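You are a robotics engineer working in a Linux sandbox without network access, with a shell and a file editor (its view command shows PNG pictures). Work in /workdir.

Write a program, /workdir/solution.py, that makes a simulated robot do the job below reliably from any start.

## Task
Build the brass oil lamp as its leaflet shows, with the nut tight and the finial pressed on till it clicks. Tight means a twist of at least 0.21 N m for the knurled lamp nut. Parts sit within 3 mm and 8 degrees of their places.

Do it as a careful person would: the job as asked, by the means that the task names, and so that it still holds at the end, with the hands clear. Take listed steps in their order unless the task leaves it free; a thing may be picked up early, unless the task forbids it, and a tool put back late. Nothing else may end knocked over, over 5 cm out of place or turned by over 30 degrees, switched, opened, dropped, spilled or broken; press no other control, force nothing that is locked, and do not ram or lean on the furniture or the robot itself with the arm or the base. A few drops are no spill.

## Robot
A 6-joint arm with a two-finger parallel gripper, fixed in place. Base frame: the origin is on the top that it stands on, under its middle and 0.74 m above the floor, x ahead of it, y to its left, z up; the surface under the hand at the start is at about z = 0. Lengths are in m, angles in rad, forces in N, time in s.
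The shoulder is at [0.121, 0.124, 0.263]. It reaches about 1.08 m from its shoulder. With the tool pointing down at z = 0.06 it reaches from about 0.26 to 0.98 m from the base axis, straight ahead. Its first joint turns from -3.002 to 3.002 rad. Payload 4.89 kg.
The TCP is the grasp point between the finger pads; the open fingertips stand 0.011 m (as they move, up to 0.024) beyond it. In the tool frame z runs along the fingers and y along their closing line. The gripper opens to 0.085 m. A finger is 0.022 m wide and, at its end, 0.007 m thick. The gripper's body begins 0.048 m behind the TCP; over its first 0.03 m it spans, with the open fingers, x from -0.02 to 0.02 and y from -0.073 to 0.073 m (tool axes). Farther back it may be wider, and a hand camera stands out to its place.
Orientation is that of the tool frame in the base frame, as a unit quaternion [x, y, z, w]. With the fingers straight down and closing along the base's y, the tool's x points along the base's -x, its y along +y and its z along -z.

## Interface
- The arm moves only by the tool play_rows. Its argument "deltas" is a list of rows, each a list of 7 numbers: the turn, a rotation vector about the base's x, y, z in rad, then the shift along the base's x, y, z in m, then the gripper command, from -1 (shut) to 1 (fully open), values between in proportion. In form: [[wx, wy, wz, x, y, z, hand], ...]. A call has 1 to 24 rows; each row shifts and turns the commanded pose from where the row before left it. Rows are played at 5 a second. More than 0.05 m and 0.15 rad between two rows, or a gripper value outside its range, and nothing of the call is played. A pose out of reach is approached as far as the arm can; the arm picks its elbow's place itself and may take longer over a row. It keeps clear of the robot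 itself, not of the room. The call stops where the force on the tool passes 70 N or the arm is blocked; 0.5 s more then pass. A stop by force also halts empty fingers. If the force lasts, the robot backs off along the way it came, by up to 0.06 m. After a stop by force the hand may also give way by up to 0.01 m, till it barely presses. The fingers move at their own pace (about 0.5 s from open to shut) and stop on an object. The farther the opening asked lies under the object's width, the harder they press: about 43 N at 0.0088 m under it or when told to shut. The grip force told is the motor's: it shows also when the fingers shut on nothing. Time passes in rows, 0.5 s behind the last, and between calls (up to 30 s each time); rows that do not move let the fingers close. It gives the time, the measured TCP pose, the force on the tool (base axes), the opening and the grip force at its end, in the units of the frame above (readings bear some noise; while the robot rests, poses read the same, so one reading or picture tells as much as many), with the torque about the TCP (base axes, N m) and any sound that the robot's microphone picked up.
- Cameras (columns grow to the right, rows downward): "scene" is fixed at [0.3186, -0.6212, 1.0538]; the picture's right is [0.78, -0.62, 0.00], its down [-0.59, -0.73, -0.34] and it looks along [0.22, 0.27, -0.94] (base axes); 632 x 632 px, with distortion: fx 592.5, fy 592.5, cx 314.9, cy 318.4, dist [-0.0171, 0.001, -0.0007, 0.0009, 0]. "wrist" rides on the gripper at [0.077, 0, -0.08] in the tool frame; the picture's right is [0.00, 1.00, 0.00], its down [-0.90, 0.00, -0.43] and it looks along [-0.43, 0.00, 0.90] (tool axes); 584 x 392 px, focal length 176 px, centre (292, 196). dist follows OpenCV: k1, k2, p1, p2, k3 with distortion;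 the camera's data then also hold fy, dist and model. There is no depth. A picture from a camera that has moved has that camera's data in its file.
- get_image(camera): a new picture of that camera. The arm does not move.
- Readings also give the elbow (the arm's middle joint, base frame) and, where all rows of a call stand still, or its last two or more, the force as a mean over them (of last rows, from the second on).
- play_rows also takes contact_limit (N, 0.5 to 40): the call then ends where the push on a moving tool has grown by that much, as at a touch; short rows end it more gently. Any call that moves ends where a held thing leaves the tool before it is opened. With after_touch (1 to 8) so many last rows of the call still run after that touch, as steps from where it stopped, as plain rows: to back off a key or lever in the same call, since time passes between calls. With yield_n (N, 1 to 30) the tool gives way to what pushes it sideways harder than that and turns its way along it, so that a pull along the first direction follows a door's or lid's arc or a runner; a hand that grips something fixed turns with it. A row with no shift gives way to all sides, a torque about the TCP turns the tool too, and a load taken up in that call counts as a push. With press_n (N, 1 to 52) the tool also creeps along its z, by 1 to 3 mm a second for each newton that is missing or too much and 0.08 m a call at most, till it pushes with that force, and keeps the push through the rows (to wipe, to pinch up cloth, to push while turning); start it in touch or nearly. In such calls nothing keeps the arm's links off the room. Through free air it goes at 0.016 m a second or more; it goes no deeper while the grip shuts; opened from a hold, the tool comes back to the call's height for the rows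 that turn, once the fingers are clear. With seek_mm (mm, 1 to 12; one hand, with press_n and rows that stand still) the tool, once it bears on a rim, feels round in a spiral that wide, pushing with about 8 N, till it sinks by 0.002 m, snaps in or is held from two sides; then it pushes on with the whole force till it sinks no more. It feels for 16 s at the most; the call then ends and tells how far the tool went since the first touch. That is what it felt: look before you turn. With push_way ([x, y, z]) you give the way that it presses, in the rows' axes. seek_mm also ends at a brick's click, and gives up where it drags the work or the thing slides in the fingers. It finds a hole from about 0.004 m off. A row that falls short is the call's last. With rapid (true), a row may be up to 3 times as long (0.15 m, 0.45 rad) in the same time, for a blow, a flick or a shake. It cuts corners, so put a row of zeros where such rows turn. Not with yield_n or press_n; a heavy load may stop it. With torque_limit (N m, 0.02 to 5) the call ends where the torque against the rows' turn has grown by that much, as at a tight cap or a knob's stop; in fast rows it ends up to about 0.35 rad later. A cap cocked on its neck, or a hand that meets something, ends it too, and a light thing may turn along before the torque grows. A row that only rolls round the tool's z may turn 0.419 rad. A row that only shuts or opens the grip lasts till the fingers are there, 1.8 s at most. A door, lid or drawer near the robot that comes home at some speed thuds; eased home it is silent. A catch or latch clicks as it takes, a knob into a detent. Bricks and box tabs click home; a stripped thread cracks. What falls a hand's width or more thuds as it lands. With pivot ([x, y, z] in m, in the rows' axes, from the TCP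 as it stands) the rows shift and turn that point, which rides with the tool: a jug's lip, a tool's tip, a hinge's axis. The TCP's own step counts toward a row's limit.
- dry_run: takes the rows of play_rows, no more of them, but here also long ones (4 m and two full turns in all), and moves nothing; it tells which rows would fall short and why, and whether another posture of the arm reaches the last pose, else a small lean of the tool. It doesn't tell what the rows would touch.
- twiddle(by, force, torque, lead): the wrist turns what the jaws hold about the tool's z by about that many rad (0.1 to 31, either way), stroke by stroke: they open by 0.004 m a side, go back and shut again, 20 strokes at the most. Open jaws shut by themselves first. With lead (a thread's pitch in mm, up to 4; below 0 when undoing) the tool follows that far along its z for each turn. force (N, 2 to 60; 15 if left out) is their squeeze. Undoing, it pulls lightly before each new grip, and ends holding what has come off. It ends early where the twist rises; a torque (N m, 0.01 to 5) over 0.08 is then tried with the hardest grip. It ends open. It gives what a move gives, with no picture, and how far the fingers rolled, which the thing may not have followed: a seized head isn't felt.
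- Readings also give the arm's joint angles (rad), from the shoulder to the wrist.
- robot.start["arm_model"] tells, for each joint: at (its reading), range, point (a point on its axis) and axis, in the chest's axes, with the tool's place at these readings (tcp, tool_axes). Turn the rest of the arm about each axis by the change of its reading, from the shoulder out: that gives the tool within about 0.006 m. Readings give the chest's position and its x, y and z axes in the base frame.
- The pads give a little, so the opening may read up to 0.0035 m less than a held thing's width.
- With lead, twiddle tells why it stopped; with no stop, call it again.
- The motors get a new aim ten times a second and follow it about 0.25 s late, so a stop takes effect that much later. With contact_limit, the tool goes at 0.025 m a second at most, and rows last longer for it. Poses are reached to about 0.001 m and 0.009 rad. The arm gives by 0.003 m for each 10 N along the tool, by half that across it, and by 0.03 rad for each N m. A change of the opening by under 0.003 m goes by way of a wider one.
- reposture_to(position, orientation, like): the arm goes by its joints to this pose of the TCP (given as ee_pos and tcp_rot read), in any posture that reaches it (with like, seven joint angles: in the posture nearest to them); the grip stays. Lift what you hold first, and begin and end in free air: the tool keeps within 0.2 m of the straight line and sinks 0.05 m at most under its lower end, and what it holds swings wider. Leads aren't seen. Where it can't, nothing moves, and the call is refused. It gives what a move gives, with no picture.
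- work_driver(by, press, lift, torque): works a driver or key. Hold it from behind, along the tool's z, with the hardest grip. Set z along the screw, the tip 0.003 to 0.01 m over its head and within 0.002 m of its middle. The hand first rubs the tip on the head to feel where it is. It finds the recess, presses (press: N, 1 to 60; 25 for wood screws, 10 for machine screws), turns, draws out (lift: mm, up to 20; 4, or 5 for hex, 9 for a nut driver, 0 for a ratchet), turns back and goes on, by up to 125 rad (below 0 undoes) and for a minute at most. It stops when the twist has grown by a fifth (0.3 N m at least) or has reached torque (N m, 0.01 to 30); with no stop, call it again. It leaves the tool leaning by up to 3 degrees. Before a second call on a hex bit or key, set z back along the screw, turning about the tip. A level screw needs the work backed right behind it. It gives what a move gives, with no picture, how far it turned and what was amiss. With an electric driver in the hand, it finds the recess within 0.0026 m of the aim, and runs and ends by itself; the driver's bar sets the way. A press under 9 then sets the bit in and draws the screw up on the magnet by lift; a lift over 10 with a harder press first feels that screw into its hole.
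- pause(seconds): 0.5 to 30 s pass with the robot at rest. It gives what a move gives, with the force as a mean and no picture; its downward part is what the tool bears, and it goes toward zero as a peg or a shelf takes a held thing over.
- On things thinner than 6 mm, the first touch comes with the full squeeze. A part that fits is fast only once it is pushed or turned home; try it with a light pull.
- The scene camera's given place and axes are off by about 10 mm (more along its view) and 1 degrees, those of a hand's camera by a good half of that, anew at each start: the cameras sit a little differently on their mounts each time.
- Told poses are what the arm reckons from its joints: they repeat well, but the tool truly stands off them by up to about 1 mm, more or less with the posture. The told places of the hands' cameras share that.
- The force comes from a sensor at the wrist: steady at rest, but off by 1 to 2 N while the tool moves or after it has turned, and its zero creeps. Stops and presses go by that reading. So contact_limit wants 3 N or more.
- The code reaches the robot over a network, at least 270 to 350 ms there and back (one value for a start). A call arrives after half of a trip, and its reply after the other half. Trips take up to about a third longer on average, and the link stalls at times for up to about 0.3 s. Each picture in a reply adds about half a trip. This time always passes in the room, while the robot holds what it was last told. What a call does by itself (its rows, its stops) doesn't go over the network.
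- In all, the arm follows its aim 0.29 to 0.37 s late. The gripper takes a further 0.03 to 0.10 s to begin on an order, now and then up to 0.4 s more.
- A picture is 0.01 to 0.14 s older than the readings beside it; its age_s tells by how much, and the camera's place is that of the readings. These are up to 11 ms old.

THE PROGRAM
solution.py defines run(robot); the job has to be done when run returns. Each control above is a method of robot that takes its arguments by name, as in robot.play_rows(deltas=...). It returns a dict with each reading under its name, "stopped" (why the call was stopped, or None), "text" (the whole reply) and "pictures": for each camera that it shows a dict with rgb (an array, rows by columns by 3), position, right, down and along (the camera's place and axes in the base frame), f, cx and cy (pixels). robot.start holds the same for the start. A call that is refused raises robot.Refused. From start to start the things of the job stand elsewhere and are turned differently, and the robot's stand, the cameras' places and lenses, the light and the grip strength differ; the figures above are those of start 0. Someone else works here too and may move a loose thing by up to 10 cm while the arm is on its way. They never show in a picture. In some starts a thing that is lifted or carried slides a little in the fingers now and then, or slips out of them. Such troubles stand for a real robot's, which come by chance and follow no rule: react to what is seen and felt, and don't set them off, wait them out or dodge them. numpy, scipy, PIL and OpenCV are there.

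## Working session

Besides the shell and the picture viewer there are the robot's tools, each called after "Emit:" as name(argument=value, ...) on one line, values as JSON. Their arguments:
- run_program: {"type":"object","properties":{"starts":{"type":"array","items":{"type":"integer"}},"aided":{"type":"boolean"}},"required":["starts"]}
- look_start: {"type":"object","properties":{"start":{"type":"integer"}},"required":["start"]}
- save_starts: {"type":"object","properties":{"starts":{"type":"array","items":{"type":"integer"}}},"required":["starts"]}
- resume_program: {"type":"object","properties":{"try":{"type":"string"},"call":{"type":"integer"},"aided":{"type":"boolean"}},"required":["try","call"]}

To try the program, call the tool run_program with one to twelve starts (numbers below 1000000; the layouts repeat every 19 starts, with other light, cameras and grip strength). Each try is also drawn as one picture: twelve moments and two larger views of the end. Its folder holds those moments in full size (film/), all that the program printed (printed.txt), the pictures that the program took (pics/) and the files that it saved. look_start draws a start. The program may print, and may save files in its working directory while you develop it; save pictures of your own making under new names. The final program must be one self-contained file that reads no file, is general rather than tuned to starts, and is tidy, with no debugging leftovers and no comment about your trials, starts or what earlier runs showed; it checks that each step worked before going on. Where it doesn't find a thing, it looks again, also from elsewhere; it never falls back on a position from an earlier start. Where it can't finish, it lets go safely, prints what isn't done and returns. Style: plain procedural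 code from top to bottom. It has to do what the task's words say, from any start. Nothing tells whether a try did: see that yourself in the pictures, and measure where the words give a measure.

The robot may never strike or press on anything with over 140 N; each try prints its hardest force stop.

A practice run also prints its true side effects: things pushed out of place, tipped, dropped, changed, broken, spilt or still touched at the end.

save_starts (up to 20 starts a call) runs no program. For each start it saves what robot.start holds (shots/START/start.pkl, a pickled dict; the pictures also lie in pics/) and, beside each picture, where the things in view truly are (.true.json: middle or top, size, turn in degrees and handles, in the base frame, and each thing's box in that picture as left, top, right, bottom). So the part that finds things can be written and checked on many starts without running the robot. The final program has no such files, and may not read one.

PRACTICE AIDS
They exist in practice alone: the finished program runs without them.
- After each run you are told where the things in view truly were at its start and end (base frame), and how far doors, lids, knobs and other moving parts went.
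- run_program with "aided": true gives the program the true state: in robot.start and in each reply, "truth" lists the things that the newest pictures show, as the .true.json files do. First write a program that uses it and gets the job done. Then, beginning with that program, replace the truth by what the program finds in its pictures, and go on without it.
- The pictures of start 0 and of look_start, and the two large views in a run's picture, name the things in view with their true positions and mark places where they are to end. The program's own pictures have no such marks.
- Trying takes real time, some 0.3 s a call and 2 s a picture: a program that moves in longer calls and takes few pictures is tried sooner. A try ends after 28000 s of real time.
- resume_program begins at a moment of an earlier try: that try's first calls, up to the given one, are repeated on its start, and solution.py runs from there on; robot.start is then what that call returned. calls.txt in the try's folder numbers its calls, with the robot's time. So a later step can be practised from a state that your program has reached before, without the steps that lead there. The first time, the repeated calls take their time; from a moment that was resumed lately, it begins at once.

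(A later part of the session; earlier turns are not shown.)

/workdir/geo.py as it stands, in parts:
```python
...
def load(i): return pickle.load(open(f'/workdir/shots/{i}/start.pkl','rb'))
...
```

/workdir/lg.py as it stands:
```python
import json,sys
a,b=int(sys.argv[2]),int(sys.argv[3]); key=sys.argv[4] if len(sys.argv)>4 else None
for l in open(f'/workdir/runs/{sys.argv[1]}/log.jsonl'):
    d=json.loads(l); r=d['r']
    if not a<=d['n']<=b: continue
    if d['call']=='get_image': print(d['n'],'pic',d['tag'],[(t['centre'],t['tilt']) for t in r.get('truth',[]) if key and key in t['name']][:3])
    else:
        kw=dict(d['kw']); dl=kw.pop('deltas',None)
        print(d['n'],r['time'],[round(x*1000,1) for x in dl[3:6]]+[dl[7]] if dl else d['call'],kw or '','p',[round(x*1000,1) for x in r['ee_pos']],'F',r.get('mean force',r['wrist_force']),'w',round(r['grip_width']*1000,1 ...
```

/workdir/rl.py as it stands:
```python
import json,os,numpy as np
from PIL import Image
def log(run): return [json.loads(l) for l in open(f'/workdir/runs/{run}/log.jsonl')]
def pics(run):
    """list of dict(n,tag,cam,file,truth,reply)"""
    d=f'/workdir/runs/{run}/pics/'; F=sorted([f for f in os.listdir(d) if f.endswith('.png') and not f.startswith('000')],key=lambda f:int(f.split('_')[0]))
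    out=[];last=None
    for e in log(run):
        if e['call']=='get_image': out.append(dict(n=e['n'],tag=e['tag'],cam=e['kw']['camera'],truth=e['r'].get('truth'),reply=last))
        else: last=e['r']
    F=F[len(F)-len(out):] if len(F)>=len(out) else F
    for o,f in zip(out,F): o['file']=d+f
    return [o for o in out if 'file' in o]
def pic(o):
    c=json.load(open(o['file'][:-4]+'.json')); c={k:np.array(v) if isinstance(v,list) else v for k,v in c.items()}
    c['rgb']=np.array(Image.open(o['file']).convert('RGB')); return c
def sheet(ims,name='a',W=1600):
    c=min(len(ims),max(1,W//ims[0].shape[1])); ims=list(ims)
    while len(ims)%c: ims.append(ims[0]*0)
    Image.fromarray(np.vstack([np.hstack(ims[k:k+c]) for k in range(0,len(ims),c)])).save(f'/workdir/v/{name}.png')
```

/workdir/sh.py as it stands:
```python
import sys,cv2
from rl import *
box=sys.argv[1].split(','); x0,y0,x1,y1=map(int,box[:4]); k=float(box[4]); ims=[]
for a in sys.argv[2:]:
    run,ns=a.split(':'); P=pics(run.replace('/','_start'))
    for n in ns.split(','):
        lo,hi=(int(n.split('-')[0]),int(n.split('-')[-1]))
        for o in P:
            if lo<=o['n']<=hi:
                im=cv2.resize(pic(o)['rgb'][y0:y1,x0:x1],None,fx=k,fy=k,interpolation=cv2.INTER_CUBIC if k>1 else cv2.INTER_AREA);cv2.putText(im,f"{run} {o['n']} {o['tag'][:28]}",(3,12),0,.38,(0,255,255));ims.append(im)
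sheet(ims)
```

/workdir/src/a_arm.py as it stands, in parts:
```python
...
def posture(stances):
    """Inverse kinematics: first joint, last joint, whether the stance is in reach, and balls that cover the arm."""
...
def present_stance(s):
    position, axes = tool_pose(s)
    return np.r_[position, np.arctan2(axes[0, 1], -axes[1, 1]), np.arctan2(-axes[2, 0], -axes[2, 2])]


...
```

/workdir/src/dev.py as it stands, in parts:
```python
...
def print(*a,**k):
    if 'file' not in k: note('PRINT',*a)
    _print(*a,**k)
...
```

Emit:
run_program(starts=[1,2,3,4], aided=true)

```text
start 1: the program ran to its end; ended at 1465 s after 623 calls; force stops 0; side effects: none; picture: runs/017_start1/film.png
truly, at the start (base frame, m): lamp foot middle [0.622, -0.291, 0.1], turned -143.0 degrees; wide brass collar middle [0.462, -0.421, 0.007], turned 57.0 degrees; large baluster middle [0.668, -0.606, 0.016], turned 79.0 degrees; large lamp tier middle [0.329, -0.156, 0.008], turned 17.0 degrees; oil cup middle [0.633, -0.471, 0.014], turned -169.0 degrees; oil cup middle [0.793, -0.207, 0.014], turned 153.0 degrees; oil cup middle [0.808, -0.344, 0.014], turned -72.0 degrees; oil cup middle [0.688, -0.191, 0.014], turned -23.0 degrees; oil cup middle [0.798, -0.487, 0.014], turned 107.0 degrees; oil cup middle [0.838, -0.424, 0.014], turned 118.0 degrees; red enamel bead middle [0.647, -0.142, 0.009], turned -63.0 degrees; small baluster middle [0.986, -0.504, 0.012], turned 100.0 degrees; small lamp tier middle [0.517, -0.052, 0.008], turned 161.0 degrees; oil cup middle [0.543, -0.465, 0.014], turned 114.0 degrees; oil cup middle [0.973, -0.355, 0.014], turned -124.0 degrees; oil cup middle [0.774, -0.271, 0.014], turned -144.0 degrees
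truly, at the end (base frame, m): lamp foot middle [0.622, -0.291, 0.1], turned -143.0 degrees; wide brass collar middle [0.622, -0.291, 0.033], turned 58.0 degrees; large lamp tier middle [0.622, -0.29, 0.08], turned 119.0 degrees; oil cup middle [0.616, -0.252, 0.147], turned -176.0 degrees; oil cup middle [0.662, -0.284, 0.147], turned 87.0 degrees; oil cup middle [0.621, -0.35, 0.09], turned -80.0 degrees; oil cup middle [0.63, -0.33, 0.147], turned 13.0 degrees; oil cup middle [0.572, -0.259, 0.09], turned 85.0 degrees; oil cup middle [0.675, -0.261, 0.09], turned 178.0 degrees; red enamel bead middle [0.622, -0.291, 0.096], turned -32.0 degrees; small lamp tier middle [0.623, -0.291, 0.137], turned 146.0 degrees; oil cup middle [0.584, -0.299, 0.147], turned 174.0 degrees; oil cup middle [0.624, -0.23, 0.09], turned -147.0 degrees; oil cup middle [0.673, -0.321, 0.09], turned 111.0 degrees; oil cup middle [0.57, -0.318, 0.09], turned -176.0 degrees; green enamel bead middle [0.623, -0.291, 0.153], turned -15.0 degrees
large baluster: the fingers did not close on the large baluster
cup: the cup is not where it was
cup: the cup is not where it was
cup: the cup is not where it was
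nut: the nut did not run down and tighten
Stopped: the nut did not run down and tighten. Not done: nut, finial.

start 2: the program ran to its end; ended at 2022 s after 895 calls; force stops 0; side effects: none; picture: runs/017_start2/film.png
truly, at the start (base frame, m): lamp foot middle [0.571, -0.419, 0.1], turned 118.0 degrees; wide brass collar middle [0.443, -0.218, 0.007], turned 117.0 degrees; large baluster middle [0.838, -0.259, 0.016], turned 8.0 degrees; large lamp tier middle [0.387, -0.079, 0.008], turned -56.0 degrees; oil cup middle [0.696, -0.481, 0.014], turned 12.0 degrees; oil cup middle [0.81, -0.641, 0.014], turned -3.0 degrees; oil cup middle [0.784, -0.353, 0.014], turned 128.0 degrees; oil cup middle [0.888, -0.347, 0.014], turned -80.0 degrees; oil cup middle [0.522, -0.161, 0.014], turned 167.0 degrees; oil cup middle [0.986, -0.278, 0.014], turned 47.0 degrees; red enamel bead middle [0.613, -0.196, 0.009], turned -17.0 degrees; small baluster middle [0.878, -0.447, 0.012], turned 176.0 degrees; small lamp tier middle [0.516, 0.093, 0.008], turned -84.0 degrees; oil cup middle [0.498, -0.325, 0.014], turned 169.0 degrees; oil cup middle [0.756, -0.442, 0.014], turned -54.0 degrees; oil cup middle [0.647, -0.577, 0.014], turned 12.0 degrees
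truly, at the end (base frame, m): large lamp tier middle [0.57, -0.42, 0.08], turned -5.0 degrees; oil cup middle [0.532, -0.426, 0.147], turned 56.0 degrees; oil cup middle [0.576, -0.36, 0.09], turned -10.0 degrees; oil cup middle [0.61, -0.414, 0.147], turned 151.0 degrees; oil cup middle [0.516, -0.445, 0.09], turned -68.0 degrees; oil cup middle [0.576, -0.459, 0.147], turned 129.0 degrees; oil cup middle [0.522, -0.385, 0.09], turned -55.0 degrees; small lamp tier middle [0.571, -0.419, 0.137], turned -127.0 degrees; oil cup middle [0.565, -0.381, 0.147], turned 140.0 degrees; oil cup middle [0.565, -0.479, 0.09], turned -115.0 degrees; oil cup middle [0.619, -0.453, 0.09], turned -41.0 degrees; oil cup middle [0.625, -0.394, 0.09], turned 141.0 degrees; blue enamel canopy middle [0.571, -0.42, 0.168], turned -151.0 degrees; knurled lamp nut middle [0.571, -0.42, 0.181], turned -16.0 degrees; pointed finial middle [0.571, -0.42, 0.208], turned 141.0 degrees
collar: no clear way for the arm
collar: no clear way for the arm
collar: no clear way for the arm
collar: no clear way for the arm
collar: no clear way for the arm
collar: no clear way for the arm
cup: the cup has slid in the fingers
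blue disc: the blue disc has slid in the fingers
nut: the nut has slid in the fingers
nut: the arm was stopped on its way (stopped in row 1: the held thing left the tool; the commanded pose is now the measured one)
nut: the arm was stopped on its way (stopped in row 1: the held thing left the tool; the commanded pose is now the measured one)
The lamp is built.

start 3: the program ran to its end; ended at 728 s after 287 calls; force stops 0; side effects: none; picture: runs/017_start3/film.png
truly, at the start (base frame, m): lamp foot middle [0.252, -0.52, 0.1], turned -90.0 degrees; wide brass collar middle [0.072, -0.649, 0.007], turned 85.0 degrees; large baluster middle [0.242, -0.726, 0.016], turned 91.0 degrees; large lamp tier middle [0.225, -0.25, 0.008], turned 9.0 degrees; oil cup middle [0.111, -0.418, 0.014], turned 29.0 degrees; oil cup middle [0.403, -0.679, 0.014], turned 44.0 degrees; oil cup middle [0.323, -0.944, 0.014], turned -150.0 degrees; oil cup middle [0.102, -0.778, 0.014], turned 37.0 degrees; oil cup middle [0.207, -0.648, 0.014], turned 95.0 degrees; oil cup middle [0.085, -0.862, 0.014], turned 71.0 degrees; red enamel bead middle [0.095, -0.34, 0.009], turned -89.0 degrees; small baluster middle [0.353, -0.533, 0.012], turned -14.0 degrees; small lamp tier middle [0.46, -0.205, 0.008], turned 122.0 degrees; oil cup middle [0.315, -0.771, 0.014], turned 170.0 degrees; oil cup middle [0.37, -0.84, 0.014], turned -152.0 degrees; oil cup middle [0.361, -0.609, 0.014], turned -111.0 degrees
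truly, at the end (base frame, m): lamp foot middle [0.252, -0.52, 0.1], turned -90.0 degrees; wide brass collar middle [0.252, -0.519, 0.033], turned 76.0 degrees; large baluster middle [0.181, -0.94, 0.018], turned 38.0 degrees; large lamp tier middle [0.225, -0.25, 0.008], turned 9.0 degrees; oil cup middle [0.403, -0.679, 0.014], turned 44.0 degrees; oil cup middle [0.323, -0.944, 0.014], turned -150.0 degrees; oil cup middle [0.102, -0.778, 0.014], turned 37.0 degrees; oil cup middle [0.085, -0.862, 0.014], turned 71.0 degrees; small baluster middle [0.353, -0.533, 0.012], turned -14.0 degrees; small lamp tier middle [0.46, -0.205, 0.008], turned 122.0 degrees; oil cup middle [0.37, -0.84, 0.014], turned -152.0 degrees; oil cup middle [0.361, -0.609, 0.014], turned -111.0 degrees; oil cup middle [0.52, -0.806, 0.014], turned -26.0 degrees; green enamel bead middle [0.152, -0.643, 0.009], turned 176.0 degrees; blue enamel canopy middle [0.364, -0.406, 0.007], turned -95.0 degrees; knurled lamp nut middle [0.151, -0.557, 0.007], turned 169.0 degrees
large baluster: the arm was stopped on its way (stopped in row 12: the held thing left the tool; the commanded pose is now the measured one)
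large baluster: the arm was stopped on its way (stopped in row 8: the held thing left the tool; the commanded pose is now the measured one)
large baluster: the large baluster is not where it was
large baluster: the large baluster is not where it was
large baluster: the large baluster is not where it was
large baluster: the large baluster is not where it was
large baluster: the large baluster is not where it was
large baluster: the large baluster is not where it was
Stopped: the large baluster is not where it was. Not done: large baluster, large tier, cup, cup, cup, cup, cup, cup, red bead, small baluster, small tier, cup, cup, cup, cup, green bead, blue disc, nut, finial.

start 4: the program ran to its end; ended at 660 s after 259 calls; force stops 0; side effects: none; picture: runs/017_start4/film.png
truly, at the start (base frame, m): lamp foot middle [0.198, -0.582, 0.1], turned 88.0 degrees; wide brass collar middle [0.062, -0.534, 0.007], turned -70.0 degrees; large baluster middle [0.2, -0.705, 0.016], turned -80.0 degrees; large lamp tier middle [0.066, -0.315, 0.008], turned 39.0 degrees; oil cup middle [0.336, -0.794, 0.014], turned -99.0 degrees; oil cup middle [0.251, -0.83, 0.014], turned 41.0 degrees; oil cup middle [0.326, -0.913, 0.014], turned 58.0 degrees; oil cup middle [0.107, -0.941, 0.014], turned 58.0 degrees; oil cup middle [0.399, -0.931, 0.014], turned 80.0 degrees; oil cup middle [0.232, -0.963, 0.014], turned 49.0 degrees; red enamel bead middle [0.32, -0.427, 0.009], turned -123.0 degrees; small baluster middle [0.064, -0.741, 0.012], turned -39.0 degrees; small lamp tier middle [0.372, -0.243, 0.008], turned 79.0 degrees; oil cup middle [0.395, -0.853, 0.014], turned -154.0 degrees; oil cup middle [0.378, -0.707, 0.014], turned 93.0 degrees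; oil cup middle [0.128, -0.705, 0.014], turned 7.0 degrees
truly, at the end (base frame, m): lamp foot middle [0.198, -0.582, 0.1], turned 88.0 degrees; wide brass collar middle [0.062, -0.534, 0.007], turned -70.0 degrees; large baluster middle [0.2, -0.705, 0.016], turned -80.0 degrees; large lamp tier middle [0.066, -0.315, 0.008], turned 39.0 degrees; oil cup middle [0.336, -0.794, 0.014], turned -99.0 degrees; oil cup middle [0.251, -0.83, 0.014], turned 41.0 degrees; oil cup middle [0.326, -0.913, 0.014], turned 58.0 degrees; oil cup middle [0.107, -0.941, 0.014], turned 58.0 degrees; oil cup middle [0.399, -0.931, 0.014], turned 80.0 degrees; oil cup middle [0.232, -0.963, 0.014], turned 49.0 degrees; red enamel bead middle [0.32, -0.427, 0.009], turned -123.0 degrees; small baluster middle [0.064, -0.741, 0.012], turned -39.0 degrees; small lamp tier middle [0.372, -0.243, 0.008], turned 79.0 degrees; oil cup middle [0.395, -0.853, 0.014], turned -154.0 degrees; oil cup middle [0.378, -0.707, 0.014], turned 93.0 degrees; oil cup middle [0.128, -0.705, 0.014], turned 7.0 degrees
collar: the fingers did not close on the collar
collar: the fingers did not close on the collar
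collar: the fingers did not close on the collar
collar: the fingers did not close on the collar
collar: the fingers did not close on the collar
collar: the fingers did not close on the collar
collar: the fingers did not close on the collar
collar: the fingers did not close on the collar
Stopped: the fingers did not close on the collar. Not done: collar, large baluster, large tier, cup, cup, cup, cup, cup, cup, red bead, small baluster, small tier, cup, cup, cup, cup, green bead, blue disc, nut, finial.
```

```bash
cd /workdir; sed -n '/== nut/,$p' runs/017_start1/notes.txt | cut -c1-150; grep twiddle runs/017_start1/log.jsonl | python -c "
import sys,json
for l in sys.stdin:
    d=json.loads(l); print(d['n'],d['r']['text'][:700])"; grep twiddle runs/017_start2/log.jsonl | python -c "
import sys,json
for l in sys.stdin:
    d=json.loads(l); print(d['n'],d['r']['text'][:500])"
```

```text
597 == nut t 1259.5 cpu 88
597 plan nut [514.76, -221.09] room 5.63 lean 0.0 yaws [180.0, 142.5]
601   located [514.62, -220.97] by [-0.13, 0.12] 2
603   offset [0.2, 0.2]
606   offset [-0.94, 0.5]
607   picked w 26.4 grip [-0.42, -0.0, 27.5]
609   push 6 False left -0.2 F [0.1, -0.2, -0.7]
614   push 4 False left -0.2 F [-0.3, 0.4, -0.2]
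616   push 4 True left 3.4 F [-0.1, -0.2, 0.5]
621 PRINT nut: the nut did not run down and tighten
621 PRINT Stopped: the nut did not run down and tighten. Not done: nut, finial.
617 time: 1344.5
ee_pos: [0.6225, -0.2908, 0.2073]
tcp_rot: [0.332, 0.943, 0.002, -0.008]
wrist_force: [0.7, -0.4, -0.6]
mean force: [0.29, -0.15, -0.38]
wrist_torque: [0.06, 0.09, -0.02]
grip_width: 0.0409
finger_force: 0.0
joint angles: [-0.689, 0.445, 0.0, 1.648, 2.077, 1.573, -0.012]
elbow: [0.206, -0.111, 0.6468]
chest position: [0.0, 0.0, 0.263]
chest axes: [[1.0, 0.0, 0.0], [0.0, 1.0, 0.0], [0.0, 0.0, 1.0]]
fingers rolled: 12.601
strokes: 6
618 time: 1398.2
ee_pos: [0.6227, -0.2911, 0.205]
tcp_rot: [0.344, 0.939, 0.003, -0.009]
wrist_force: [0.1, -0.2, -0.4]
mean force: [0.08, -0.22, -0.4]
wrist_torque: [0.04, 0.01, 0.0]
grip_width: 0.0409
finger_force: 0.0
joint angles: [-0.691, 0.45, 0.0, 1.648, 2.079, 1.571, 0.012]
elbow: [0.2068, -0.112, 0.6459]
chest position: [0.0, 0.0, 0.263]
chest axes: [[1.0, 0.0, 0.0], [0.0, 1.0, 0.0], [0.0, 0.0, 1.0]]
fingers rolled: 12.601
strokes: 6
619 time: 1458.3
ee_pos: [0.6226, -0.2911, 0.2027]
tcp_rot: [0.22, 0.975, 0.001, -0.01]
wrist_force: [-0.3, -1.1, -0.5]
mean force: [-0.21, -1.17, -0.23]
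wrist_torque: [0.16, -0.04, -0.02]
grip_width: 0.0405
finger_force: 0.0
joint angles: [-0.688, 0.454, 0.0, 1.649, 2.084, 1.578, -0.244]
elbow: [0.208, -0.1132, 0.645]
chest position: [0.0, 0.0, 0.263]
chest axes: [[1.0, 0.0, 0.0], [0.0, 1.0, 0.0], [0.0, 0.0, 1.0]]
fingers rolled: 12.043
strokes: 7
stopped: it turns too hard, or the strokes slip, at about 0.24 N m
871 time: 1864.5
ee_pos: [0.5708, -0.4212, 0.2077]
tcp_rot: [0.459, 0.889, 0.005, -0.005]
wrist_force: [0.5, 0.1, 0.0]
mean force: [0.66, 0.16, -0.42]
wrist_torque: [-0.02, 0.08, -0.01]
grip_width: 0.0405
finger_force: 0.1
joint angles: [-0.895, 0.504, 0.0, 1.555, 2.046, 1.566, 0.058]
elbow: [0.1941, -0.156, 0.635]
chest position: [0.0001, -0.0003, 0.2628]
chest axes: [[1.0, 0.0, 0.0], [0.0, 1.0, 0.0], [0.0, 0.0, 1.0]]
fingers rolled: 12.601
strokes: 6
872 time: 1915.5
ee_pos: [0.5706, -0.4205, 0.2044]
tcp_rot: [0.472, 0.881, 0.006, -0.01]
wrist_force: [0.7, -0.2, 0.0]
mean force: [0.31, 0.01, -0.4]
wrist_torque: [0.02, 0.11, -0.01]
grip_width: 0.0405
finger_force: 0.1
joint angles: [-0.895, 0.511, 0.0, 1.552, 2.039, 1.567, 0.089]
elbow: [0.195, -0.158, 0.6341]
chest position: [0.0001, -0.0003, 0.2628]
chest axes: [[1.0, 0.0, 0.0], [0.0, 1.0, 0.0], [0.0, 0.0, 1.0]]
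fingers rolled: 12.601
strokes: 6
873 time: 1984.0
ee_pos: [0.5712, -0.4211, 0.2036]
tcp_rot: [0.325, 0.946, 0.009, -0.015]
wrist_force: [0.3, -0.3, -1.2]
mean force: [0.13, -0.47, -1.19]
wrist_torque: [0.03, 0.06, 0.0]
grip_width: 0.0405
finger_force: 0.0
joint angles: [-0.892, 0.518, 0.0, 1.541, 2.026, 1.571, -0.23]
elbow: [0.1969, -0.159, 0.6319]
chest position: [0.0001, -0.0003, 0.2628]
chest axes: [[1.0, 0.0, 0.0], [0.0, 1.0, 0.0], [0.0, 0.0, 1.0]]
fingers rolled: 12.235
strokes: 8
stopped: the twist at the wrist rose to the to
```

```bash
cd /workdir && sed -n '/== collar/,$p' runs/017_start4/notes.txt | cut -c1-150 | head -12; python lg.py 017_start4 37 47 collar| cut -c1-200; sed -n '/== large bal/,$p' runs/017_start3/notes.txt | cut -c1-190 | grep -v "  rod\|offset" | head -30
```

```text
36 == collar t 108.9 cpu 26
36 plan collar [60.9, -533.86] room 3.71 lean 39.0 yaws [127.5, 90.0]
40   located [61.16, -534.42] by [0.25, -0.56] 2
43 PRINT collar: the fingers did not close on the collar
60 survey [] found 20 of 20 unknown []
66   rod [-0.1, 0.2] [0.5299999713897705, 0.699999988079071, 0.800000011920929]
66 rod at [197.11, -582.4]
66 plan collar [60.55, -533.97] room 3.71 lean 39.0 yaws [127.5, 90.0]
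70   located [61.32, -534.29] by [0.77, -0.32] 2
73 PRINT collar: the fingers did not close on the collar
91 survey [('finial', 0.67)] found 20 of 20 unknown []
97   rod [-0.1, -0.1] [0.5400000214576721, 0.7200000286102295, 0.7900000214576721]
37 112.8 [-120.2, 32.7, -83.2, 12]  p [107.2, -562.0, 169.5] F [0.4, 1.1, 0.0] w 64.0  
38 pic collar:locate<pick<bring<stack [([0.062, -0.534, 0.007], 0)]
39 114.8 [-49.6, 32.2, -98.2, 5]  p [107.4, -561.9, 169.4] F [0.5, 1.8, -0.3] w 64.0  
40 pic collar:locate<pick<bring<stack [([0.062, -0.534, 0.007], 0)]
41 116.7 [-49.8, 32.1, -143.1, 6] {'contact_limit': 6} p [107.4, -561.9, 169.4] F [0.2, -0.1, 0.0] w 64.0  
42 118.4 [0.0, 0.0, 0.0, 2]  p [107.4, -561.9, 169.4] F [-0.04, 0.02, -0.11] w 51.2  
43 120.4 [0.0, 0.0, 0.0, 2]  p [107.4, -561.9, 169.4] F [0.19, -0.12, -0.27] w 0.0  
44 122.0 [0.0, 0.0, 0.0, 2]  p [107.4, -561.9, 169.4] F [0.26, -0.03, -0.28] w 12.0  
45 127.2 [0.0, 0.0, 101.1, 4] {'contact_limit': 10} p [108.0, -562.0, 270.9] F [0.3, 0.7, 0.4] w 12.0  
46 130.1 [74.2, 264.4, -2.1, 9]  p [182.1, -298.0, 267.9] F [4.3, 1.2, 1.5] w 12.0  
47 pic collar:look_at<survey [([0.062, -0.534, 0.007], 0)]
68 == large baluster t 171.8 cpu 29
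68 plan large baluster [241.94, -728.09] room 6.98 lean 39.0 yaws [120.0, 97.5]
72   located [241.32, -727.73] by [-0.62, 0.36] 2
81   located [240.82, -729.56] by [-0.5, -1.83] 2
86   picked w 36.9 grip [13.63, -0.0, 29.39]
87 HEARD thud ['travel', 'bring', 'stack']
87 PRINT large baluster: the arm was stopped on its way (stopped in row 12: the held thing left the tool; the commanded pose is now the measured one)
104 survey [('nut', 0.59), ('finial', 0.67)] found 19 of 19 unknown [('red', [402.0, -90.0], 11)]
110 rod at [251.41, -521.14]
110 plan large baluster [158.97, -914.96] room 6.98 lean 39.0 yaws [52.5, 97.5]
114   located [158.56, -914.72] by [-0.41, 0.24] 2
123   located [158.53, -914.96] by [-0.03, -0.24] 2
128   picked w 39.5 grip [13.28, 0.0, 28.92]
129 HEARD thud ['travel', 'bring', 'stack']
129 PRINT large baluster: the arm was stopped on its way (stopped in row 8: the held thing left the tool; the commanded pose is now the measured one)
146 survey [('large b', 0.64)] found 19 of 19 unknown [('red', [402.0, -90.0], 11)]
152 rod at [251.21, -521.14]
152 plan large baluster [180.1, -943.06] room 6.98 lean 39.0 yaws [90.0, 97.5]
154 PRINT large baluster: the large baluster is not where it was
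172 survey [('large b', 0.64)] found 19 of 19 unknown [('red', [404.0, -92.0], 10), ('green', [336.0, -90.0], 8)]
178 rod at [251.51, -520.94]
178 plan large baluster [179.86, -942.95] room 6.98 lean 39.0 yaws [90.0, 97.5]
180 PRINT large baluster: the large baluster is not where it was
199 survey [('large b', 0.48)] found 19 of 19 unknown [('red', [402.0, -90.0], 10)]
205 rod at [251.51, -521.04]
205 plan large baluster [179.69, -942.69] room 6.98 lean 39.0 yaws [90.0, 97.5]
207 PRINT large baluster: the large baluster is not where it was
224 survey [('large b', 0.62), ('finial', 0.7)] found 19 of 19 unknown [('red', [404.0, -90.0], 11)]
230 rod at [251.41, -521.14]
230 plan large baluster [179.48, -943.38] room 6.98 lean 39.0 yaws [90.0, 97.5]
```

```bash
cd /workdir && python - <<'E'
import rl
for e in rl.log('017_start4'):
    if e['n'] in (37,39,41): print(e)
E
sed -n 39,42p runs/017_start4/calls.txt | cut -c1-400; ls runs/017_start4 runs/017_start4/film; python sh.py 0,0,584,392,0.9 017/4:38,40
```

```text
{'n': 37, 'call': 'play_rows', 'tag': 'collar:travel<locate<pick<bring', 'kw': {'deltas': [-0.2037, -0.6085, -1.1807, -0.1202, 0.0327, -0.0832, 6.0706, 12]}, 'r': {'stopped': None, 'time': 112.8, 'ee_pos': [0.1072, -0.562, 0.1695], 'tcp_rot': [0.269, 0.934, -0.067, 0.224], 'wrist_force': [0.4, 1.1, 0.0], 'wrist_torque': [-0.18, 0.07, -0.02], 'grip_width': 0.064, 'finger_force': 0.1, 'joint angles': [-1.929, 0.305, 0.0, 2.114, 2.527, 1.11, -1.342], 'out of reach, approached as far as the arm can': "row 8 (row 8: the arm would meet the robot's body; short by 0.004 m and 0.035 rad)", "joints allow a turn about the tool's z of": [4.363, -1.571], 'truth': [{'name': 'lamp foot', 'centre': [0.198, -0.582, 0.1], 'size': [0.122, 0.122, 0.2], 'yaw': 88.0, 'tilt': 0, 'foot_top_z':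 [0.0, 0.2]}, {'name': 'wide brass collar', 'centre': [0.062, -0.534, 0.007], 'size': [0.048, 0.048, 0.014], 'yaw': -70.0, 'tilt': 0, 'foot_top_z': [0.0, 0.014]}, {'name': 'large baluster', 'centre': [0.2, -0.705, 0.016], 'size': [0.04, 0.04, 0.032], 'yaw': -80.0, 'tilt': 0, 'foot_top_z': [0.0, 0.032]}, {'name': 'large lamp tier', 'centre': [0.066, -0.315, 0.008], 'size': [0.148, 0.148, 0.016], 'yaw': 39.0, 'tilt': 0, 'foot_top_z': [0.0, 0.016]}, {'name': 'oil cup', 'centre': [0.336, -0.794, 0.014], 'size': [0.036, 0.034, 0.028], 'yaw': -99.0, 'tilt': 0, 'foot_top_z': [0.0, 0.028]}, {'name': 'oil cup', 'centre': [0.251, -0.83, 0.014], 'size': [0.036, 0.034, 0.028], 'yaw': 41.0, 'tilt': 0, 'foot_top_z': [0.0, 0.028]}, {'name': 'oil cup', 'centre': [0.326, -0.913, 0.014], 'size': [0.036, 0.034, 0.028], 'yaw': 58.0, 'tilt': 0, 'foot_top_z': [0.0, 0.028]}, {'name': 'oil cup', 'centre': [0.107, -0.941, 0.014], 'size': [0.036, 0.034, 0.028], 'yaw': 58.0, 'tilt': 0, 'foot_top_z': [0.0, 0.028]}, {'name': 'oil cup', 'centre': [0.399, -0.931, 0.014], 'size': [0.036, 0.034, 0.028], 'yaw': 80.0, 'tilt': 0, 'foot_top_z': [0.0, 0.028]}, {'name': 'oil cup', 'centre': [0.232, -0.963, 0.014], 'size': [0.036, 0.034, 0.028], 'yaw': 49.0, 'tilt': 0, 'foot_top_z': [0.0, 0.028]}, {'name': 'red enamel bead', 'centre': [0.32, -0.427, 0.009], 'size': [0.032, 0.032, 0.017], 'yaw': -123.0, 'tilt': 0, 'foot_top_z': [0.0, 0.017]}, {'name': 'small baluster', 'centre': [0.064, -0.741, 0.012], 'size': [0.028, 0.028, 0.024], 'yaw': -39.0, 'tilt': 0, 'foot_top_z': [0.0, 0.024]}, {'name': 'small lamp tier', 'centre': [0.372, -0.243, 0.008], 'size': [0.104, 0.104, 0.016], 'yaw': 79.0, 'tilt': 0, 'foot_top_z': [0.0, 0.016]}, {'name': 'oil cup', 'centre': [0.395, -0.853, 0.014], 'size': [0.036, 0.034, 0.028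], 'yaw': -154.0, 'tilt': 0, 'foot_top_z': [0.0, 0.028]}, {'name': 'oil cup', 'centre': [0.378, -0.707, 0.014], 'size': [0.036, 0.034, 0.028], 'yaw': 93.0, 'tilt': 0, 'foot_top_z': [0.0, 0.028]}, {'name': 'oil cup', 'centre': [0.128, -0.705, 0.014], 'size': [0.036, 0.034, 0.028], 'yaw': 7.0, 'tilt': 0, 'foot_top_z': [0.0, 0.028]}]}}
{'n': 39, 'call': 'play_rows', 'tag': 'collar:travel<locate<pick<bring', 'kw': {'deltas': [-0.136, -0.1561, -0.3541, -0.0496, 0.0322, -0.0982, 2.5294, 5]}, 'r': {'stopped': None, 'time': 114.8, 'ee_pos': [0.1074, -0.5619, 0.1694], 'tcp_rot': [0.269, 0.934, -0.067, 0.224], 'wrist_force': [0.5, 1.8, -0.3], 'wrist_torque': [-0.27, 0.07, -0.06], 'grip_width': 0.064, 'finger_force': 0.1, 'joint angles': [-1.929, 0.305, 0.0, 2.114, 2.527, 1.11, -1.342], 'out of reach, approached as far as the arm can': "row 1 (row 1: the arm would meet the robot's body; short by 0.029 m and 0.105 rad)", "joints allow a turn about the tool's z of": [4.363, -1.571], 'truth': [{'name': 'lamp foot', 'centre': [0.198, -0.582, 0.1], 'size': [0.122, 0.122, 0.2], 'yaw': 88.0, 'tilt': 0, 'foot_top_z': [0.0, 0.2]}, {'name': 'wide brass collar', 'centre': [0.062, -0.534, 0.007], 'size': [0.048, 0.048, 0.014], 'yaw': -70.0, 'tilt': 0, 'foot_top_z': [0.0, 0.014]}, {'name': 'large baluster', 'centre': [0.2, -0.705, 0.016], 'size': [0.04, 0.04, 0.032], 'yaw': -80.0, 'tilt': 0, 'foot_top_z': [0.0, 0.032]}, {'name': 'large lamp tier', 'centre': [0.066, -0.315, 0.008], 'size': [0.148, 0.148, 0.016], 'yaw': 39.0, 'tilt': 0, 'foot_top_z': [0.0, 0.016]}, {'name': 'oil cup', 'centre': [0.336, -0.794, 0.014], 'size': [0.036, 0.034, 0.028], 'yaw': -99.0, 'tilt': 0, 'foot_top_z': [0.0, 0.028]}, {'name': 'oil cup', 'centre': [0.251, -0.83, 0.014], 'size': [0.036, 0.034, 0.028], 'yaw': 41.0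, 'tilt': 0, 'foot_top_z': [0.0, 0.028]}, {'name': 'oil cup', 'centre': [0.326, -0.913, 0.014], 'size': [0.036, 0.034, 0.028], 'yaw': 58.0, 'tilt': 0, 'foot_top_z': [0.0, 0.028]}, {'name': 'oil cup', 'centre': [0.107, -0.941, 0.014], 'size': [0.036, 0.034, 0.028], 'yaw': 58.0, 'tilt': 0, 'foot_top_z': [0.0, 0.028]}, {'name': 'oil cup', 'centre': [0.399, -0.931, 0.014], 'size': [0.036, 0.034, 0.028], 'yaw': 80.0, 'tilt': 0, 'foot_top_z': [0.0, 0.028]}, {'name': 'oil cup', 'centre': [0.232, -0.963, 0.014], 'size': [0.036, 0.034, 0.028], 'yaw': 49.0, 'tilt': 0, 'foot_top_z': [0.0, 0.028]}, {'name': 'red enamel bead', 'centre': [0.32, -0.427, 0.009], 'size': [0.032, 0.032, 0.017], 'yaw': -123.0, 'tilt': 0, 'foot_top_z': [0.0, 0.017]}, {'name': 'small baluster', 'centre': [0.064, -0.741, 0.012], 'size': [0.028, 0.028, 0.024], 'yaw': -39.0, 'tilt': 0, 'foot_top_z': [0.0, 0.024]}, {'name': 'small lamp tier', 'centre': [0.372, -0.243, 0.008], 'size': [0.104, 0.104, 0.016], 'yaw': 79.0, 'tilt': 0, 'foot_top_z': [0.0, 0.016]}, {'name': 'oil cup', 'centre': [0.395, -0.853, 0.014], 'size': [0.036, 0.034, 0.028], 'yaw': -154.0, 'tilt': 0, 'foot_top_z': [0.0, 0.028]}, {'name': 'oil cup', 'centre': [0.378, -0.707, 0.014], 'size': [0.036, 0.034, 0.028], 'yaw': 93.0, 'tilt': 0, 'foot_top_z': [0.0, 0.028]}, {'name': 'oil cup', 'centre': [0.128, -0.705, 0.014], 'size': [0.036, 0.034, 0.028], 'yaw': 7.0, 'tilt': 0, 'foot_top_z': [0.0, 0.028]}]}}
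{'n': 41, 'call': 'play_rows', 'tag': 'collar:pick<bring<stack', 'kw': {'deltas': [0.0, 0.0, 0.0, -0.0498, 0.0321, -0.1431, 3.0353, 6], 'contact_limit': 6}, 'r': {'stopped': None, 'time': 116.7, 'ee_pos': [0.1074, -0.5619, 0.1694], 'tcp_rot': [0.269, 0.934, -0.067, 0.224], 'wrist_force': [0.2, -0.1, 0.0], 'wrist_torque': [0.01, 0.02, 0.0], 'grip_width': 0.064, 'finger_force': 0.1, 'joint angles': [-1.929, 0.305, 0.0, 2.114, 2.527, 1.11, -1.342], 'out of reach, approached as far as the arm can': "row 1 (row 1: the arm would meet the robot's body; short by 0.026 m and 0.0 rad)", "joints allow a turn about the tool's z of": [4.363, -1.571], 'truth': [{'name': 'lamp foot', 'centre': [0.198, -0.582, 0.1], 'size': [0.122, 0.122, 0.2], 'yaw': 88.0, 'tilt': 0, 'foot_top_z': [0.0, 0.2]}, {'name': 'wide brass collar', 'centre': [0.062, -0.534, 0.007], 'size': [0.048, 0.048, 0.014], 'yaw': -70.0, 'tilt': 0, 'foot_top_z': [0.0, 0.014]}, {'name': 'large baluster', 'centre': [0.2, -0.705, 0.016], 'size': [0.04, 0.04, 0.032], 'yaw': -80.0, 'tilt': 0, 'foot_top_z': [0.0, 0.032]}, {'name': 'large lamp tier', 'centre': [0.066, -0.315, 0.008], 'size': [0.148, 0.148, 0.016], 'yaw': 39.0, 'tilt': 0, 'foot_top_z': [0.0, 0.016]}, {'name': 'oil cup', 'centre': [0.336, -0.794, 0.014], 'size': [0.036, 0.034, 0.028], 'yaw': -99.0, 'tilt': 0, 'foot_top_z': [0.0, 0.028]}, {'name': 'oil cup', 'centre': [0.251, -0.83, 0.014], 'size': [0.036, 0.034, 0.028], 'yaw': 41.0, 'tilt': 0, 'foot_top_z': [0.0, 0.028]}, {'name': 'oil cup', 'centre': [0.326, -0.913, 0.014], 'size': [0.036, 0.034, 0.028], 'yaw': 58.0, 'tilt': 0, 'foot_top_z': [0.0, 0.028]}, {'name': 'oil cup', 'centre': [0.107, -0.941, 0.014], 'size': [0.036, 0.034, 0.028], 'yaw': 58.0, 'tilt': 0, 'foot_top_z': [0.0, 0.028]}, {'name': 'oil cup', 'centre':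 [0.399, -0.931, 0.014], 'size': [0.036, 0.034, 0.028], 'yaw': 80.0, 'tilt': 0, 'foot_top_z': [0.0, 0.028]}, {'name': 'oil cup', 'centre': [0.232, -0.963, 0.014], 'size': [0.036, 0.034, 0.028], 'yaw': 49.0, 'tilt': 0, 'foot_top_z': [0.0, 0.028]}, {'name': 'red enamel bead', 'centre': [0.32, -0.427, 0.009], 'size': [0.032, 0.032, 0.017], 'yaw': -123.0, 'tilt': 0, 'foot_top_z': [0.0, 0.017]}, {'name': 'small baluster', 'centre': [0.064, -0.741, 0.012], 'size': [0.028, 0.028, 0.024], 'yaw': -39.0, 'tilt': 0, 'foot_top_z': [0.0, 0.024]}, {'name': 'small lamp tier', 'centre': [0.372, -0.243, 0.008], 'size': [0.104, 0.104, 0.016], 'yaw': 79.0, 'tilt': 0, 'foot_top_z': [0.0, 0.016]}, {'name': 'oil cup', 'centre': [0.395, -0.853, 0.014], 'size': [0.036, 0.034, 0.028], 'yaw': -154.0, 'tilt': 0, 'foot_top_z': [0.0, 0.028]}, {'name': 'oil cup', 'centre': [0.378, -0.707, 0.014], 'size': [0.036, 0.034, 0.028], 'yaw': 93.0, 'tilt': 0, 'foot_top_z': [0.0, 0.028]}, {'name': 'oil cup', 'centre': [0.128, -0.705, 0.014], 'size': [0.036, 0.034, 0.028], 'yaw': 7.0, 'tilt': 0, 'foot_top_z': [0.0, 0.028]}]}}
39 114.8 s play_rows
40 115.1 s get_image
41 116.7 s play_rows
42 118.4 s play_rows
runs/017_start4:
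calls.txt
film
film.png
log.jsonl
notes.txt
pics
printed.txt
solution.py
state36.pkl

runs/017_start4/film:
00_0s.png
01_24s.png
02_70s.png
03_113s.png
04_144s.png
05_182s.png
06_214s.png
07_279s.png
08_349s.png
09_434s.png
10_551s.png
11_660s.png
```

View /workdir/runs/017_start4/film.png

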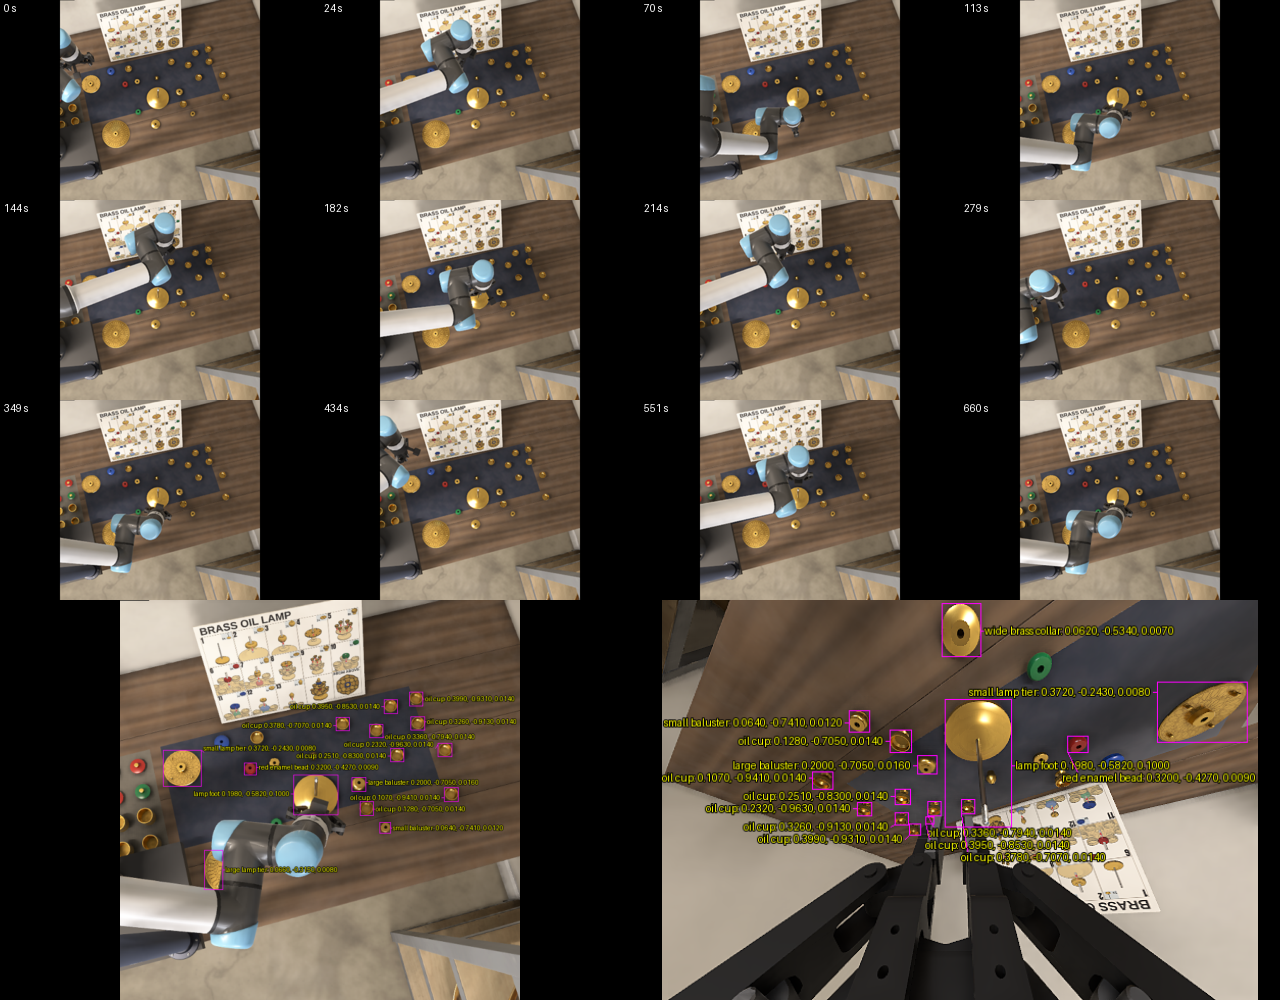

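```bash
cd /workdir && python - <<'E'
exec(open('tv.py').read())
import glob
for f in sorted(glob.glob('runs/01[5-7]*/log.jsonl')):
    run=f.split('/')[1]; seen=set()
    for e in rl.log(run):
        k=[k for k in e['r'] if 'out of reach' in k]
        if k:
            key=tuple(np.round(e['r']['joint angles'],1))
            if key in seen: continue
            seen.add(key); print(run,e['n'],e['tag'][:40],e['r'][k[0]][:90],e['r']['joint angles'])
s=SimpleNamespace(reply=[e for e in rl.log('017_start4') if e['n']==39][0]['r'])
st=present_stance(s); print(st)
_,_,_,b,r=posture(st[None])
for i in range(0,42,7): print(b[0,i],b[0,i+6],r[i])
E
python - <<'E'
import pickle
d=pickle.load(open('/workdir/shots/4/start.pkl','rb')); print(d.keys()); print(d['arm_model'])
E
```

```text
016_start4 37 collar:travel<locate<pick<bring row 8 (row 8: the arm would meet the robot's body; short by 0.004 m and 0.035 rad) [-1.904, 0.344, 0.0, 2.087, 2.543, 1.11, -1.312]
016_start4 165 collar:travel<locate<pick<bring row 8 (row 8: the arm would meet the robot's body; short by 0.004 m and 0.035 rad) [-1.901, 0.346, 0.0, 2.089, 2.557, 1.114, -1.312]
017_start2 116 collar:travel<look_at<survey row 21 (row 21: the arm would meet the robot's body; short by 0.018 m and 0.035 rad) [0.565, -0.431, 0.0, 2.238, 1.293, 2.044, 2.464]
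017_start4 37 collar:travel<locate<pick<bring row 8 (row 8: the arm would meet the robot's body; short by 0.004 m and 0.035 rad) [-1.929, 0.305, 0.0, 2.114, 2.527, 1.11, -1.342]
017_start4 67 collar:travel<locate<pick<bring row 8 (row 8: the arm would meet the robot's body; short by 0.004 m and 0.035 rad) [-1.944, 0.288, 0.0, 2.1, 2.484, 1.105, -1.361]
[ 0.11 -0.56  0.17  2.58  0.47]
[ 0.17 -0.11  0.47] [ 0.14 -0.17  0.67] 0.07
[ 0.02 -0.12  0.67] [-0.08 -0.36  0.37] 0.055
[-0.08 -0.31  0.43] [ 0.05 -0.41  0.37] 0.072
[ 0.06 -0.39  0.37] [ 0.01 -0.52  0.39] 0.06
[ 0.   -0.5   0.41] [ 0.04 -0.52  0.32] 0.055
[ 0.04 -0.52  0.32] [ 0.06 -0.53  0.28] 0.044
dict_keys(['stopped', 'text', 'time', 'ee_pos', 'tcp_rot', 'wrist_force', 'wrist_torque', 'grip_width', 'finger_force', 'joint angles', 'elbow', 'chest position', 'chest axes', 'pictures', 'arm_model'])
{'at': [-1.02905, -0.17331, 0.0, 2.16787, 1.99543, 1.57097, -1.02817], 'range': [[-2.96706, 2.96706], [-1.65806, 1.95477], [0.0, 0.0], [0.03491, 2.86234], [-1.15192, 4.76475], [-2.96706, 2.96706], [-3.05433, 3.05433]], 'point': [[0.06, 0.0, 0.0], [0.1782, 0.0712, 0.0], [0.1782, 0.0712, 0.0], [0.0282, 0.0664, 0.4187], [0.2124, -0.2397, 0.2575], [0.3212, -0.1743, 0.2575], [0.3728, -0.26, 0.1576]], 'axis': [[0.0, 0.0, 1.0], [0.8568, 0.5156, 0.0], [0.0, 0.0, 0.0], [0.8568, 0.5156, 0.0], [-0.8568, -0.5156, 0.0], [-0.5156, 0.8568, -0.0009], [0.0003, -0.0008, -1.0]], 'slides': [False, False, False, False, False, False, False], 'tcp': [0.3729, -0.2602, 0.0155], 'tool_axes': [[-1.0, 0.001, -0.0003], [0.001, 1.0, -0.0008], [0.0003, -0.0008, -1.0]]}
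```

```bash
cd /workdir && grep -n "PRINT\|HEARD\|MOVED\|==" runs/017_start2/notes.txt | cut -c1-120 | awk -F: '{print $2 $3 $4}' | tr '\n' ';' | cut -c1-3000; echo; python lg.py 017_start3 83 89 'large bal' | cut -c1-220; python lg.py 017_start3 125 131 'large bal' | cut -c1-220
```

```text
40 == collar t 113.6 cpu 27;42 PRINT collar no clear way for the arm;67 PRINT collar no clear way for the arm;92 PRINT collar no clear way for the arm;129 PRINT collar no clear way for the arm;165 PRINT collar no clear way for the arm;191 PRINT collar no clear way for the arm;261 == large baluster t 656.3 cpu 84;300 == large tier t 730.5 cpu 86;331 == cup t 790.7 cpu 88;368 == cup t 859.0 cpu 91;389 == cup t 897.9 cpu 94;414   MOVED in hand;414 PRINT cup the cup has slid in the fingers;449 == cup t 1013.2 cpu 99;471 == cup t 1054.4 cpu 100;493 == cup t 1093.6 cpu 102;512 == red bead t 1125.1 cpu 103;540 == small baluster t 1180.3 cpu 105;570 == small tier t 1237.7 cpu 107;591 == cup t 1283.0 cpu 109;619 == cup t 1334.6 cpu 112;638 == cup t 1368.7 cpu 113;670 == cup t 1420.4 cpu 115;691 == green bead t 1456.0 cpu 117;719 == blue disc t 1507.4 cpu 119;734   MOVED in hand;734 PRINT blue disc the blue disc has slid in the fingers;760 == nut t 1585.9 cpu 122;775   MOVED in hand;775 PRINT nut the nut has slid in the fingers;791 PRINT nut the arm was stopped on its way (stopped in row 1 the held thing left the tool; the commanded pose is;826 PRINT nut the arm was stopped on its way (stopped in row 1 the held thing left the tool; the commanded pose is;875 == finial t 1986.9 cpu 130;892 HEARD snap ['push_down', 'press_finial'];895 PRINT The lamp is built.;

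83 202.0 [0.0, 0.0, 0.0, 2]  p [237.0, -722.5, 31.3] F [0.03, -0.44, 0.04] w 43.3  
84 203.6 [0.0, 0.0, 0.0, 2]  p [237.1, -722.5, 31.4] F [0.19, -0.17, 0.01] w 36.9  
85 pic large baluster:pick<bring<stack [([0.241, -0.729, 0.016], 0)]
86 205.7 [0.0, 0.0, 80.0, 3]  p [237.0, -722.2, 110.8] F [0.0, -0.1, -3.0] w 36.9  
87 209.1 [13.5, 209.1, 151.1, 12]  p [250.7, -537.6, 263.1] F [0.9, 0.2, -0.3] w 0.0 stopped in row 12: the held thing left the tool; the command thud
88 210.6 [0.0, 0.0, 0.0, 2]  p [250.3, -537.7, 263.1] F [0.71, 0.12, -0.2] w 12.2  
89 211.8 [0.0, 0.0, 7.4, 1] {'contact_limit': 10} p [250.3, -538.1, 270.6] F [0.4, -0.4, -0.5] w 12.2  
125 294.8 [0.0, 0.0, 0.0, 2]  p [162.9, -908.4, 30.7] F [-0.09, 0.11, 0.26] w 42.9  
126 296.4 [0.0, 0.0, 0.0, 2]  p [163.1, -908.4, 30.8] F [0.21, -0.04, 0.42] w 39.5  
127 pic large baluster:pick<bring<stack [([0.159, -0.913, 0.016], 0)]
128 298.5 [0.0, 0.0, 80.0, 3]  p [162.9, -908.7, 110.9] F [0.0, -0.2, -2.6] w 39.5  
129 301.0 [87.5, 395.4, 150.4, 15]  p [202.9, -809.1, 210.5] F [0.1, 0.3, 0.0] w 0.0 stopped in row 8: the held thing left the tool; the commande thud
130 302.6 [0.0, 0.0, 0.0, 2]  p [202.7, -809.1, 209.2] F [0.02, 0.21, -0.03] w 12.2  
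131 303.7 [0.0, 0.0, 0.0, 1] {'contact_limit': 10} p [202.7, -809.1, 209.2] F [-0.02, 0.08, -0.02] w 12.2  
```

```bash
cd /workdir && python - <<'E'
import rl,cv2,numpy as np
from scipy.spatial.transform import Rotation
ims=[]
P=rl.pics('017_start2')
for i,o in enumerate(P):
    if o['n'] in (414,734,775):
        for q in (P[i-1],o):
            im=rl.pic(q)['rgb'][160:320,222:362].copy(); im=cv2.resize(im,None,fx=1.9,fy=1.9,interpolation=cv2.INTER_CUBIC)
            cv2.putText(im,f"{q['n']} {q['tag'][:18]}",(3,12),0,.38,(0,255,255)); ims.append(im)
            p=np.array(q['reply']['ee_pos']); R=Rotation.from_quat(q['reply']['tcp_rot']).as_matrix()
            t=min(q['truth'],key=lambda t:np.linalg.norm(np.array(t['centre'])-p))
            print(q['n'],t['name'],(R.T@(np.array(t['centre'])-p)*1000).round(1),((np.array(t['centre'])-p)*1000).round(1),t['tilt'],q['reply']['grip_width'],q['reply']['finger_force'])
rl.sheet(ims)
E
python lg.py 017_start2 786 793 nut | cut -c1-220;python lg.py 017_start2 821 828 nut | cut -c1-220; python lg.py 017_start2 40 44 collar | cut -c1-200; sed -n '/== collar/,$p' runs/017_start2/notes.txt | cut -c1-250 | grep -v "  rod\|offset" | head -12
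```

```text
406 oil cup [ 8.3 -0.  28.9] [  5.    5.  -29.2] 0 0.0343 42.1
414 oil cup [11.8  0.5 28.7] [  2.8  -3.  -30.8] 3 0.034 41.5
728 oil cup [ -95.9 -272.1  -36.7] [ -31.2 -282.1   63.4] 0 0.0393 41.6
734 oil cup [ 51.4 -27.2  72.1] [-37.6  -5.6 -84.5] 0 0.0388 41.6
769 oil cup [252.8 -81.7 -64.2] [-122.1 -236.1   63.8] 0 0.0264 41.8
775 oil cup [-33.5 -16.6  83.7] [  6.9 -36.8 -83.7] 0 0.0264 41.9
786 pic nut:pick<bring<screw_nut []
787 1637.6 [0.0, 0.0, 0.0, 2]  p [697.4, -124.2, 27.2] F [0.09, -0.02, 0.19] w 31.6  
788 1639.2 [0.0, 0.0, 0.0, 2]  p [697.4, -124.2, 27.2] F [0.05, 0.08, 0.15] w 26.4  
789 pic nut:pick<bring<screw_nut []
790 1641.4 [0.0, 0.0, 80.0, 3]  p [697.8, -124.1, 106.8] F [-0.2, 0.0, -0.4] w 0.0  
791 1642.5 [-127.7, -297.1, 150.9, 22]  p [697.8, -124.3, 107.8] F [-0.1, -0.4, 0.9] w 0.0 stopped in row 1: the held thing left the tool; the commande 
792 1644.1 [0.0, 0.0, 0.0, 2]  p [697.6, -124.2, 107.3] F [-0.52, -0.07, 0.03] w 12.1  
793 1645.6 [0.0, 0.0, 12.7, 1] {'contact_limit': 10} p [697.3, -124.0, 119.3] F [0.4, -0.2, -0.6] w 12.1  
821 pic nut:pick<bring<screw_nut []
822 1711.3 [0.0, 0.0, 0.0, 2]  p [697.2, -124.7, 26.7] F [0.34, -0.48, 0.05] w 32.0  
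823 1712.8 [0.0, 0.0, 0.0, 2]  p [697.1, -124.6, 27.0] F [-0.12, -0.29, 0.96] w 26.4  
824 pic nut:pick<bring<screw_nut []
825 1715.0 [0.0, 0.0, 80.0, 3]  p [698.1, -125.2, 107.3] F [-0.4, -0.6, -0.5] w 0.0  
826 1716.2 [-127.6, -296.6, 150.2, 22]  p [698.3, -125.3, 107.4] F [0.1, -0.8, -0.1] w 0.0 stopped in row 1: the held thing left the tool; the commande 
827 1717.8 [0.0, 0.0, 0.0, 2]  p [698.2, -125.2, 107.3] F [0.02, -0.79, -0.1] w 12.1  
828 1719.2 [0.0, 0.0, 12.7, 1] {'contact_limit': 10} p [698.0, -125.1, 120.1] F [-0.3, 0.2, -0.8] w 12.1  
40 pic :look_at<measure_rod [([0.443, -0.218, 0.007], 0)]
41 118.7 [-108.4, 211.3, -83.8, 14]  p [461.1, -214.2, 144.7] F [0.2, 0.2, 0.7] w 63.9  
42 pic collar:locate<pick<bring<stack [([0.443, -0.218, 0.007], 0)]
43 121.2 [0.0, 0.0, 0.0, 2]  p [461.1, -214.0, 144.8] F [-0.11, -0.31, 0.31] w 76.0  
44 122.4 [0.0, 0.0, 0.0, 1] {'contact_limit': 10} p [461.1, -214.0, 144.8] F [0.03, -0.03, 0.01] w 76.0  
40 == collar t 113.6 cpu 27
40 plan collar [442.47, -219.24] room 3.71 lean 39.0 yaws [195.0, 127.5]
42 PRINT collar: no clear way for the arm
59 survey [('cup', 0.66), ('finial', 0.58)] found 20 of 20 unknown [('brass', [159.0, 56.0], 8)]
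65 rod at [570.48, -421.06]
65 plan collar [441.96, -219.18] room 3.71 lean 39.0 yaws [195.0, 127.5]
67 PRINT collar: no clear way for the arm
84 survey [('cup', 0.42), ('finial', 0.66)] found 20 of 20 unknown []
90 rod at [570.38, -420.86]
90 plan collar [442.06, -219.09] room 3.71 lean 39.0 yaws [195.0, 127.5]
92 PRINT collar: no clear way for the arm
120 survey [('cup', 0.65), ('finial', 0.68)] found 20 of 20 unknown []
```

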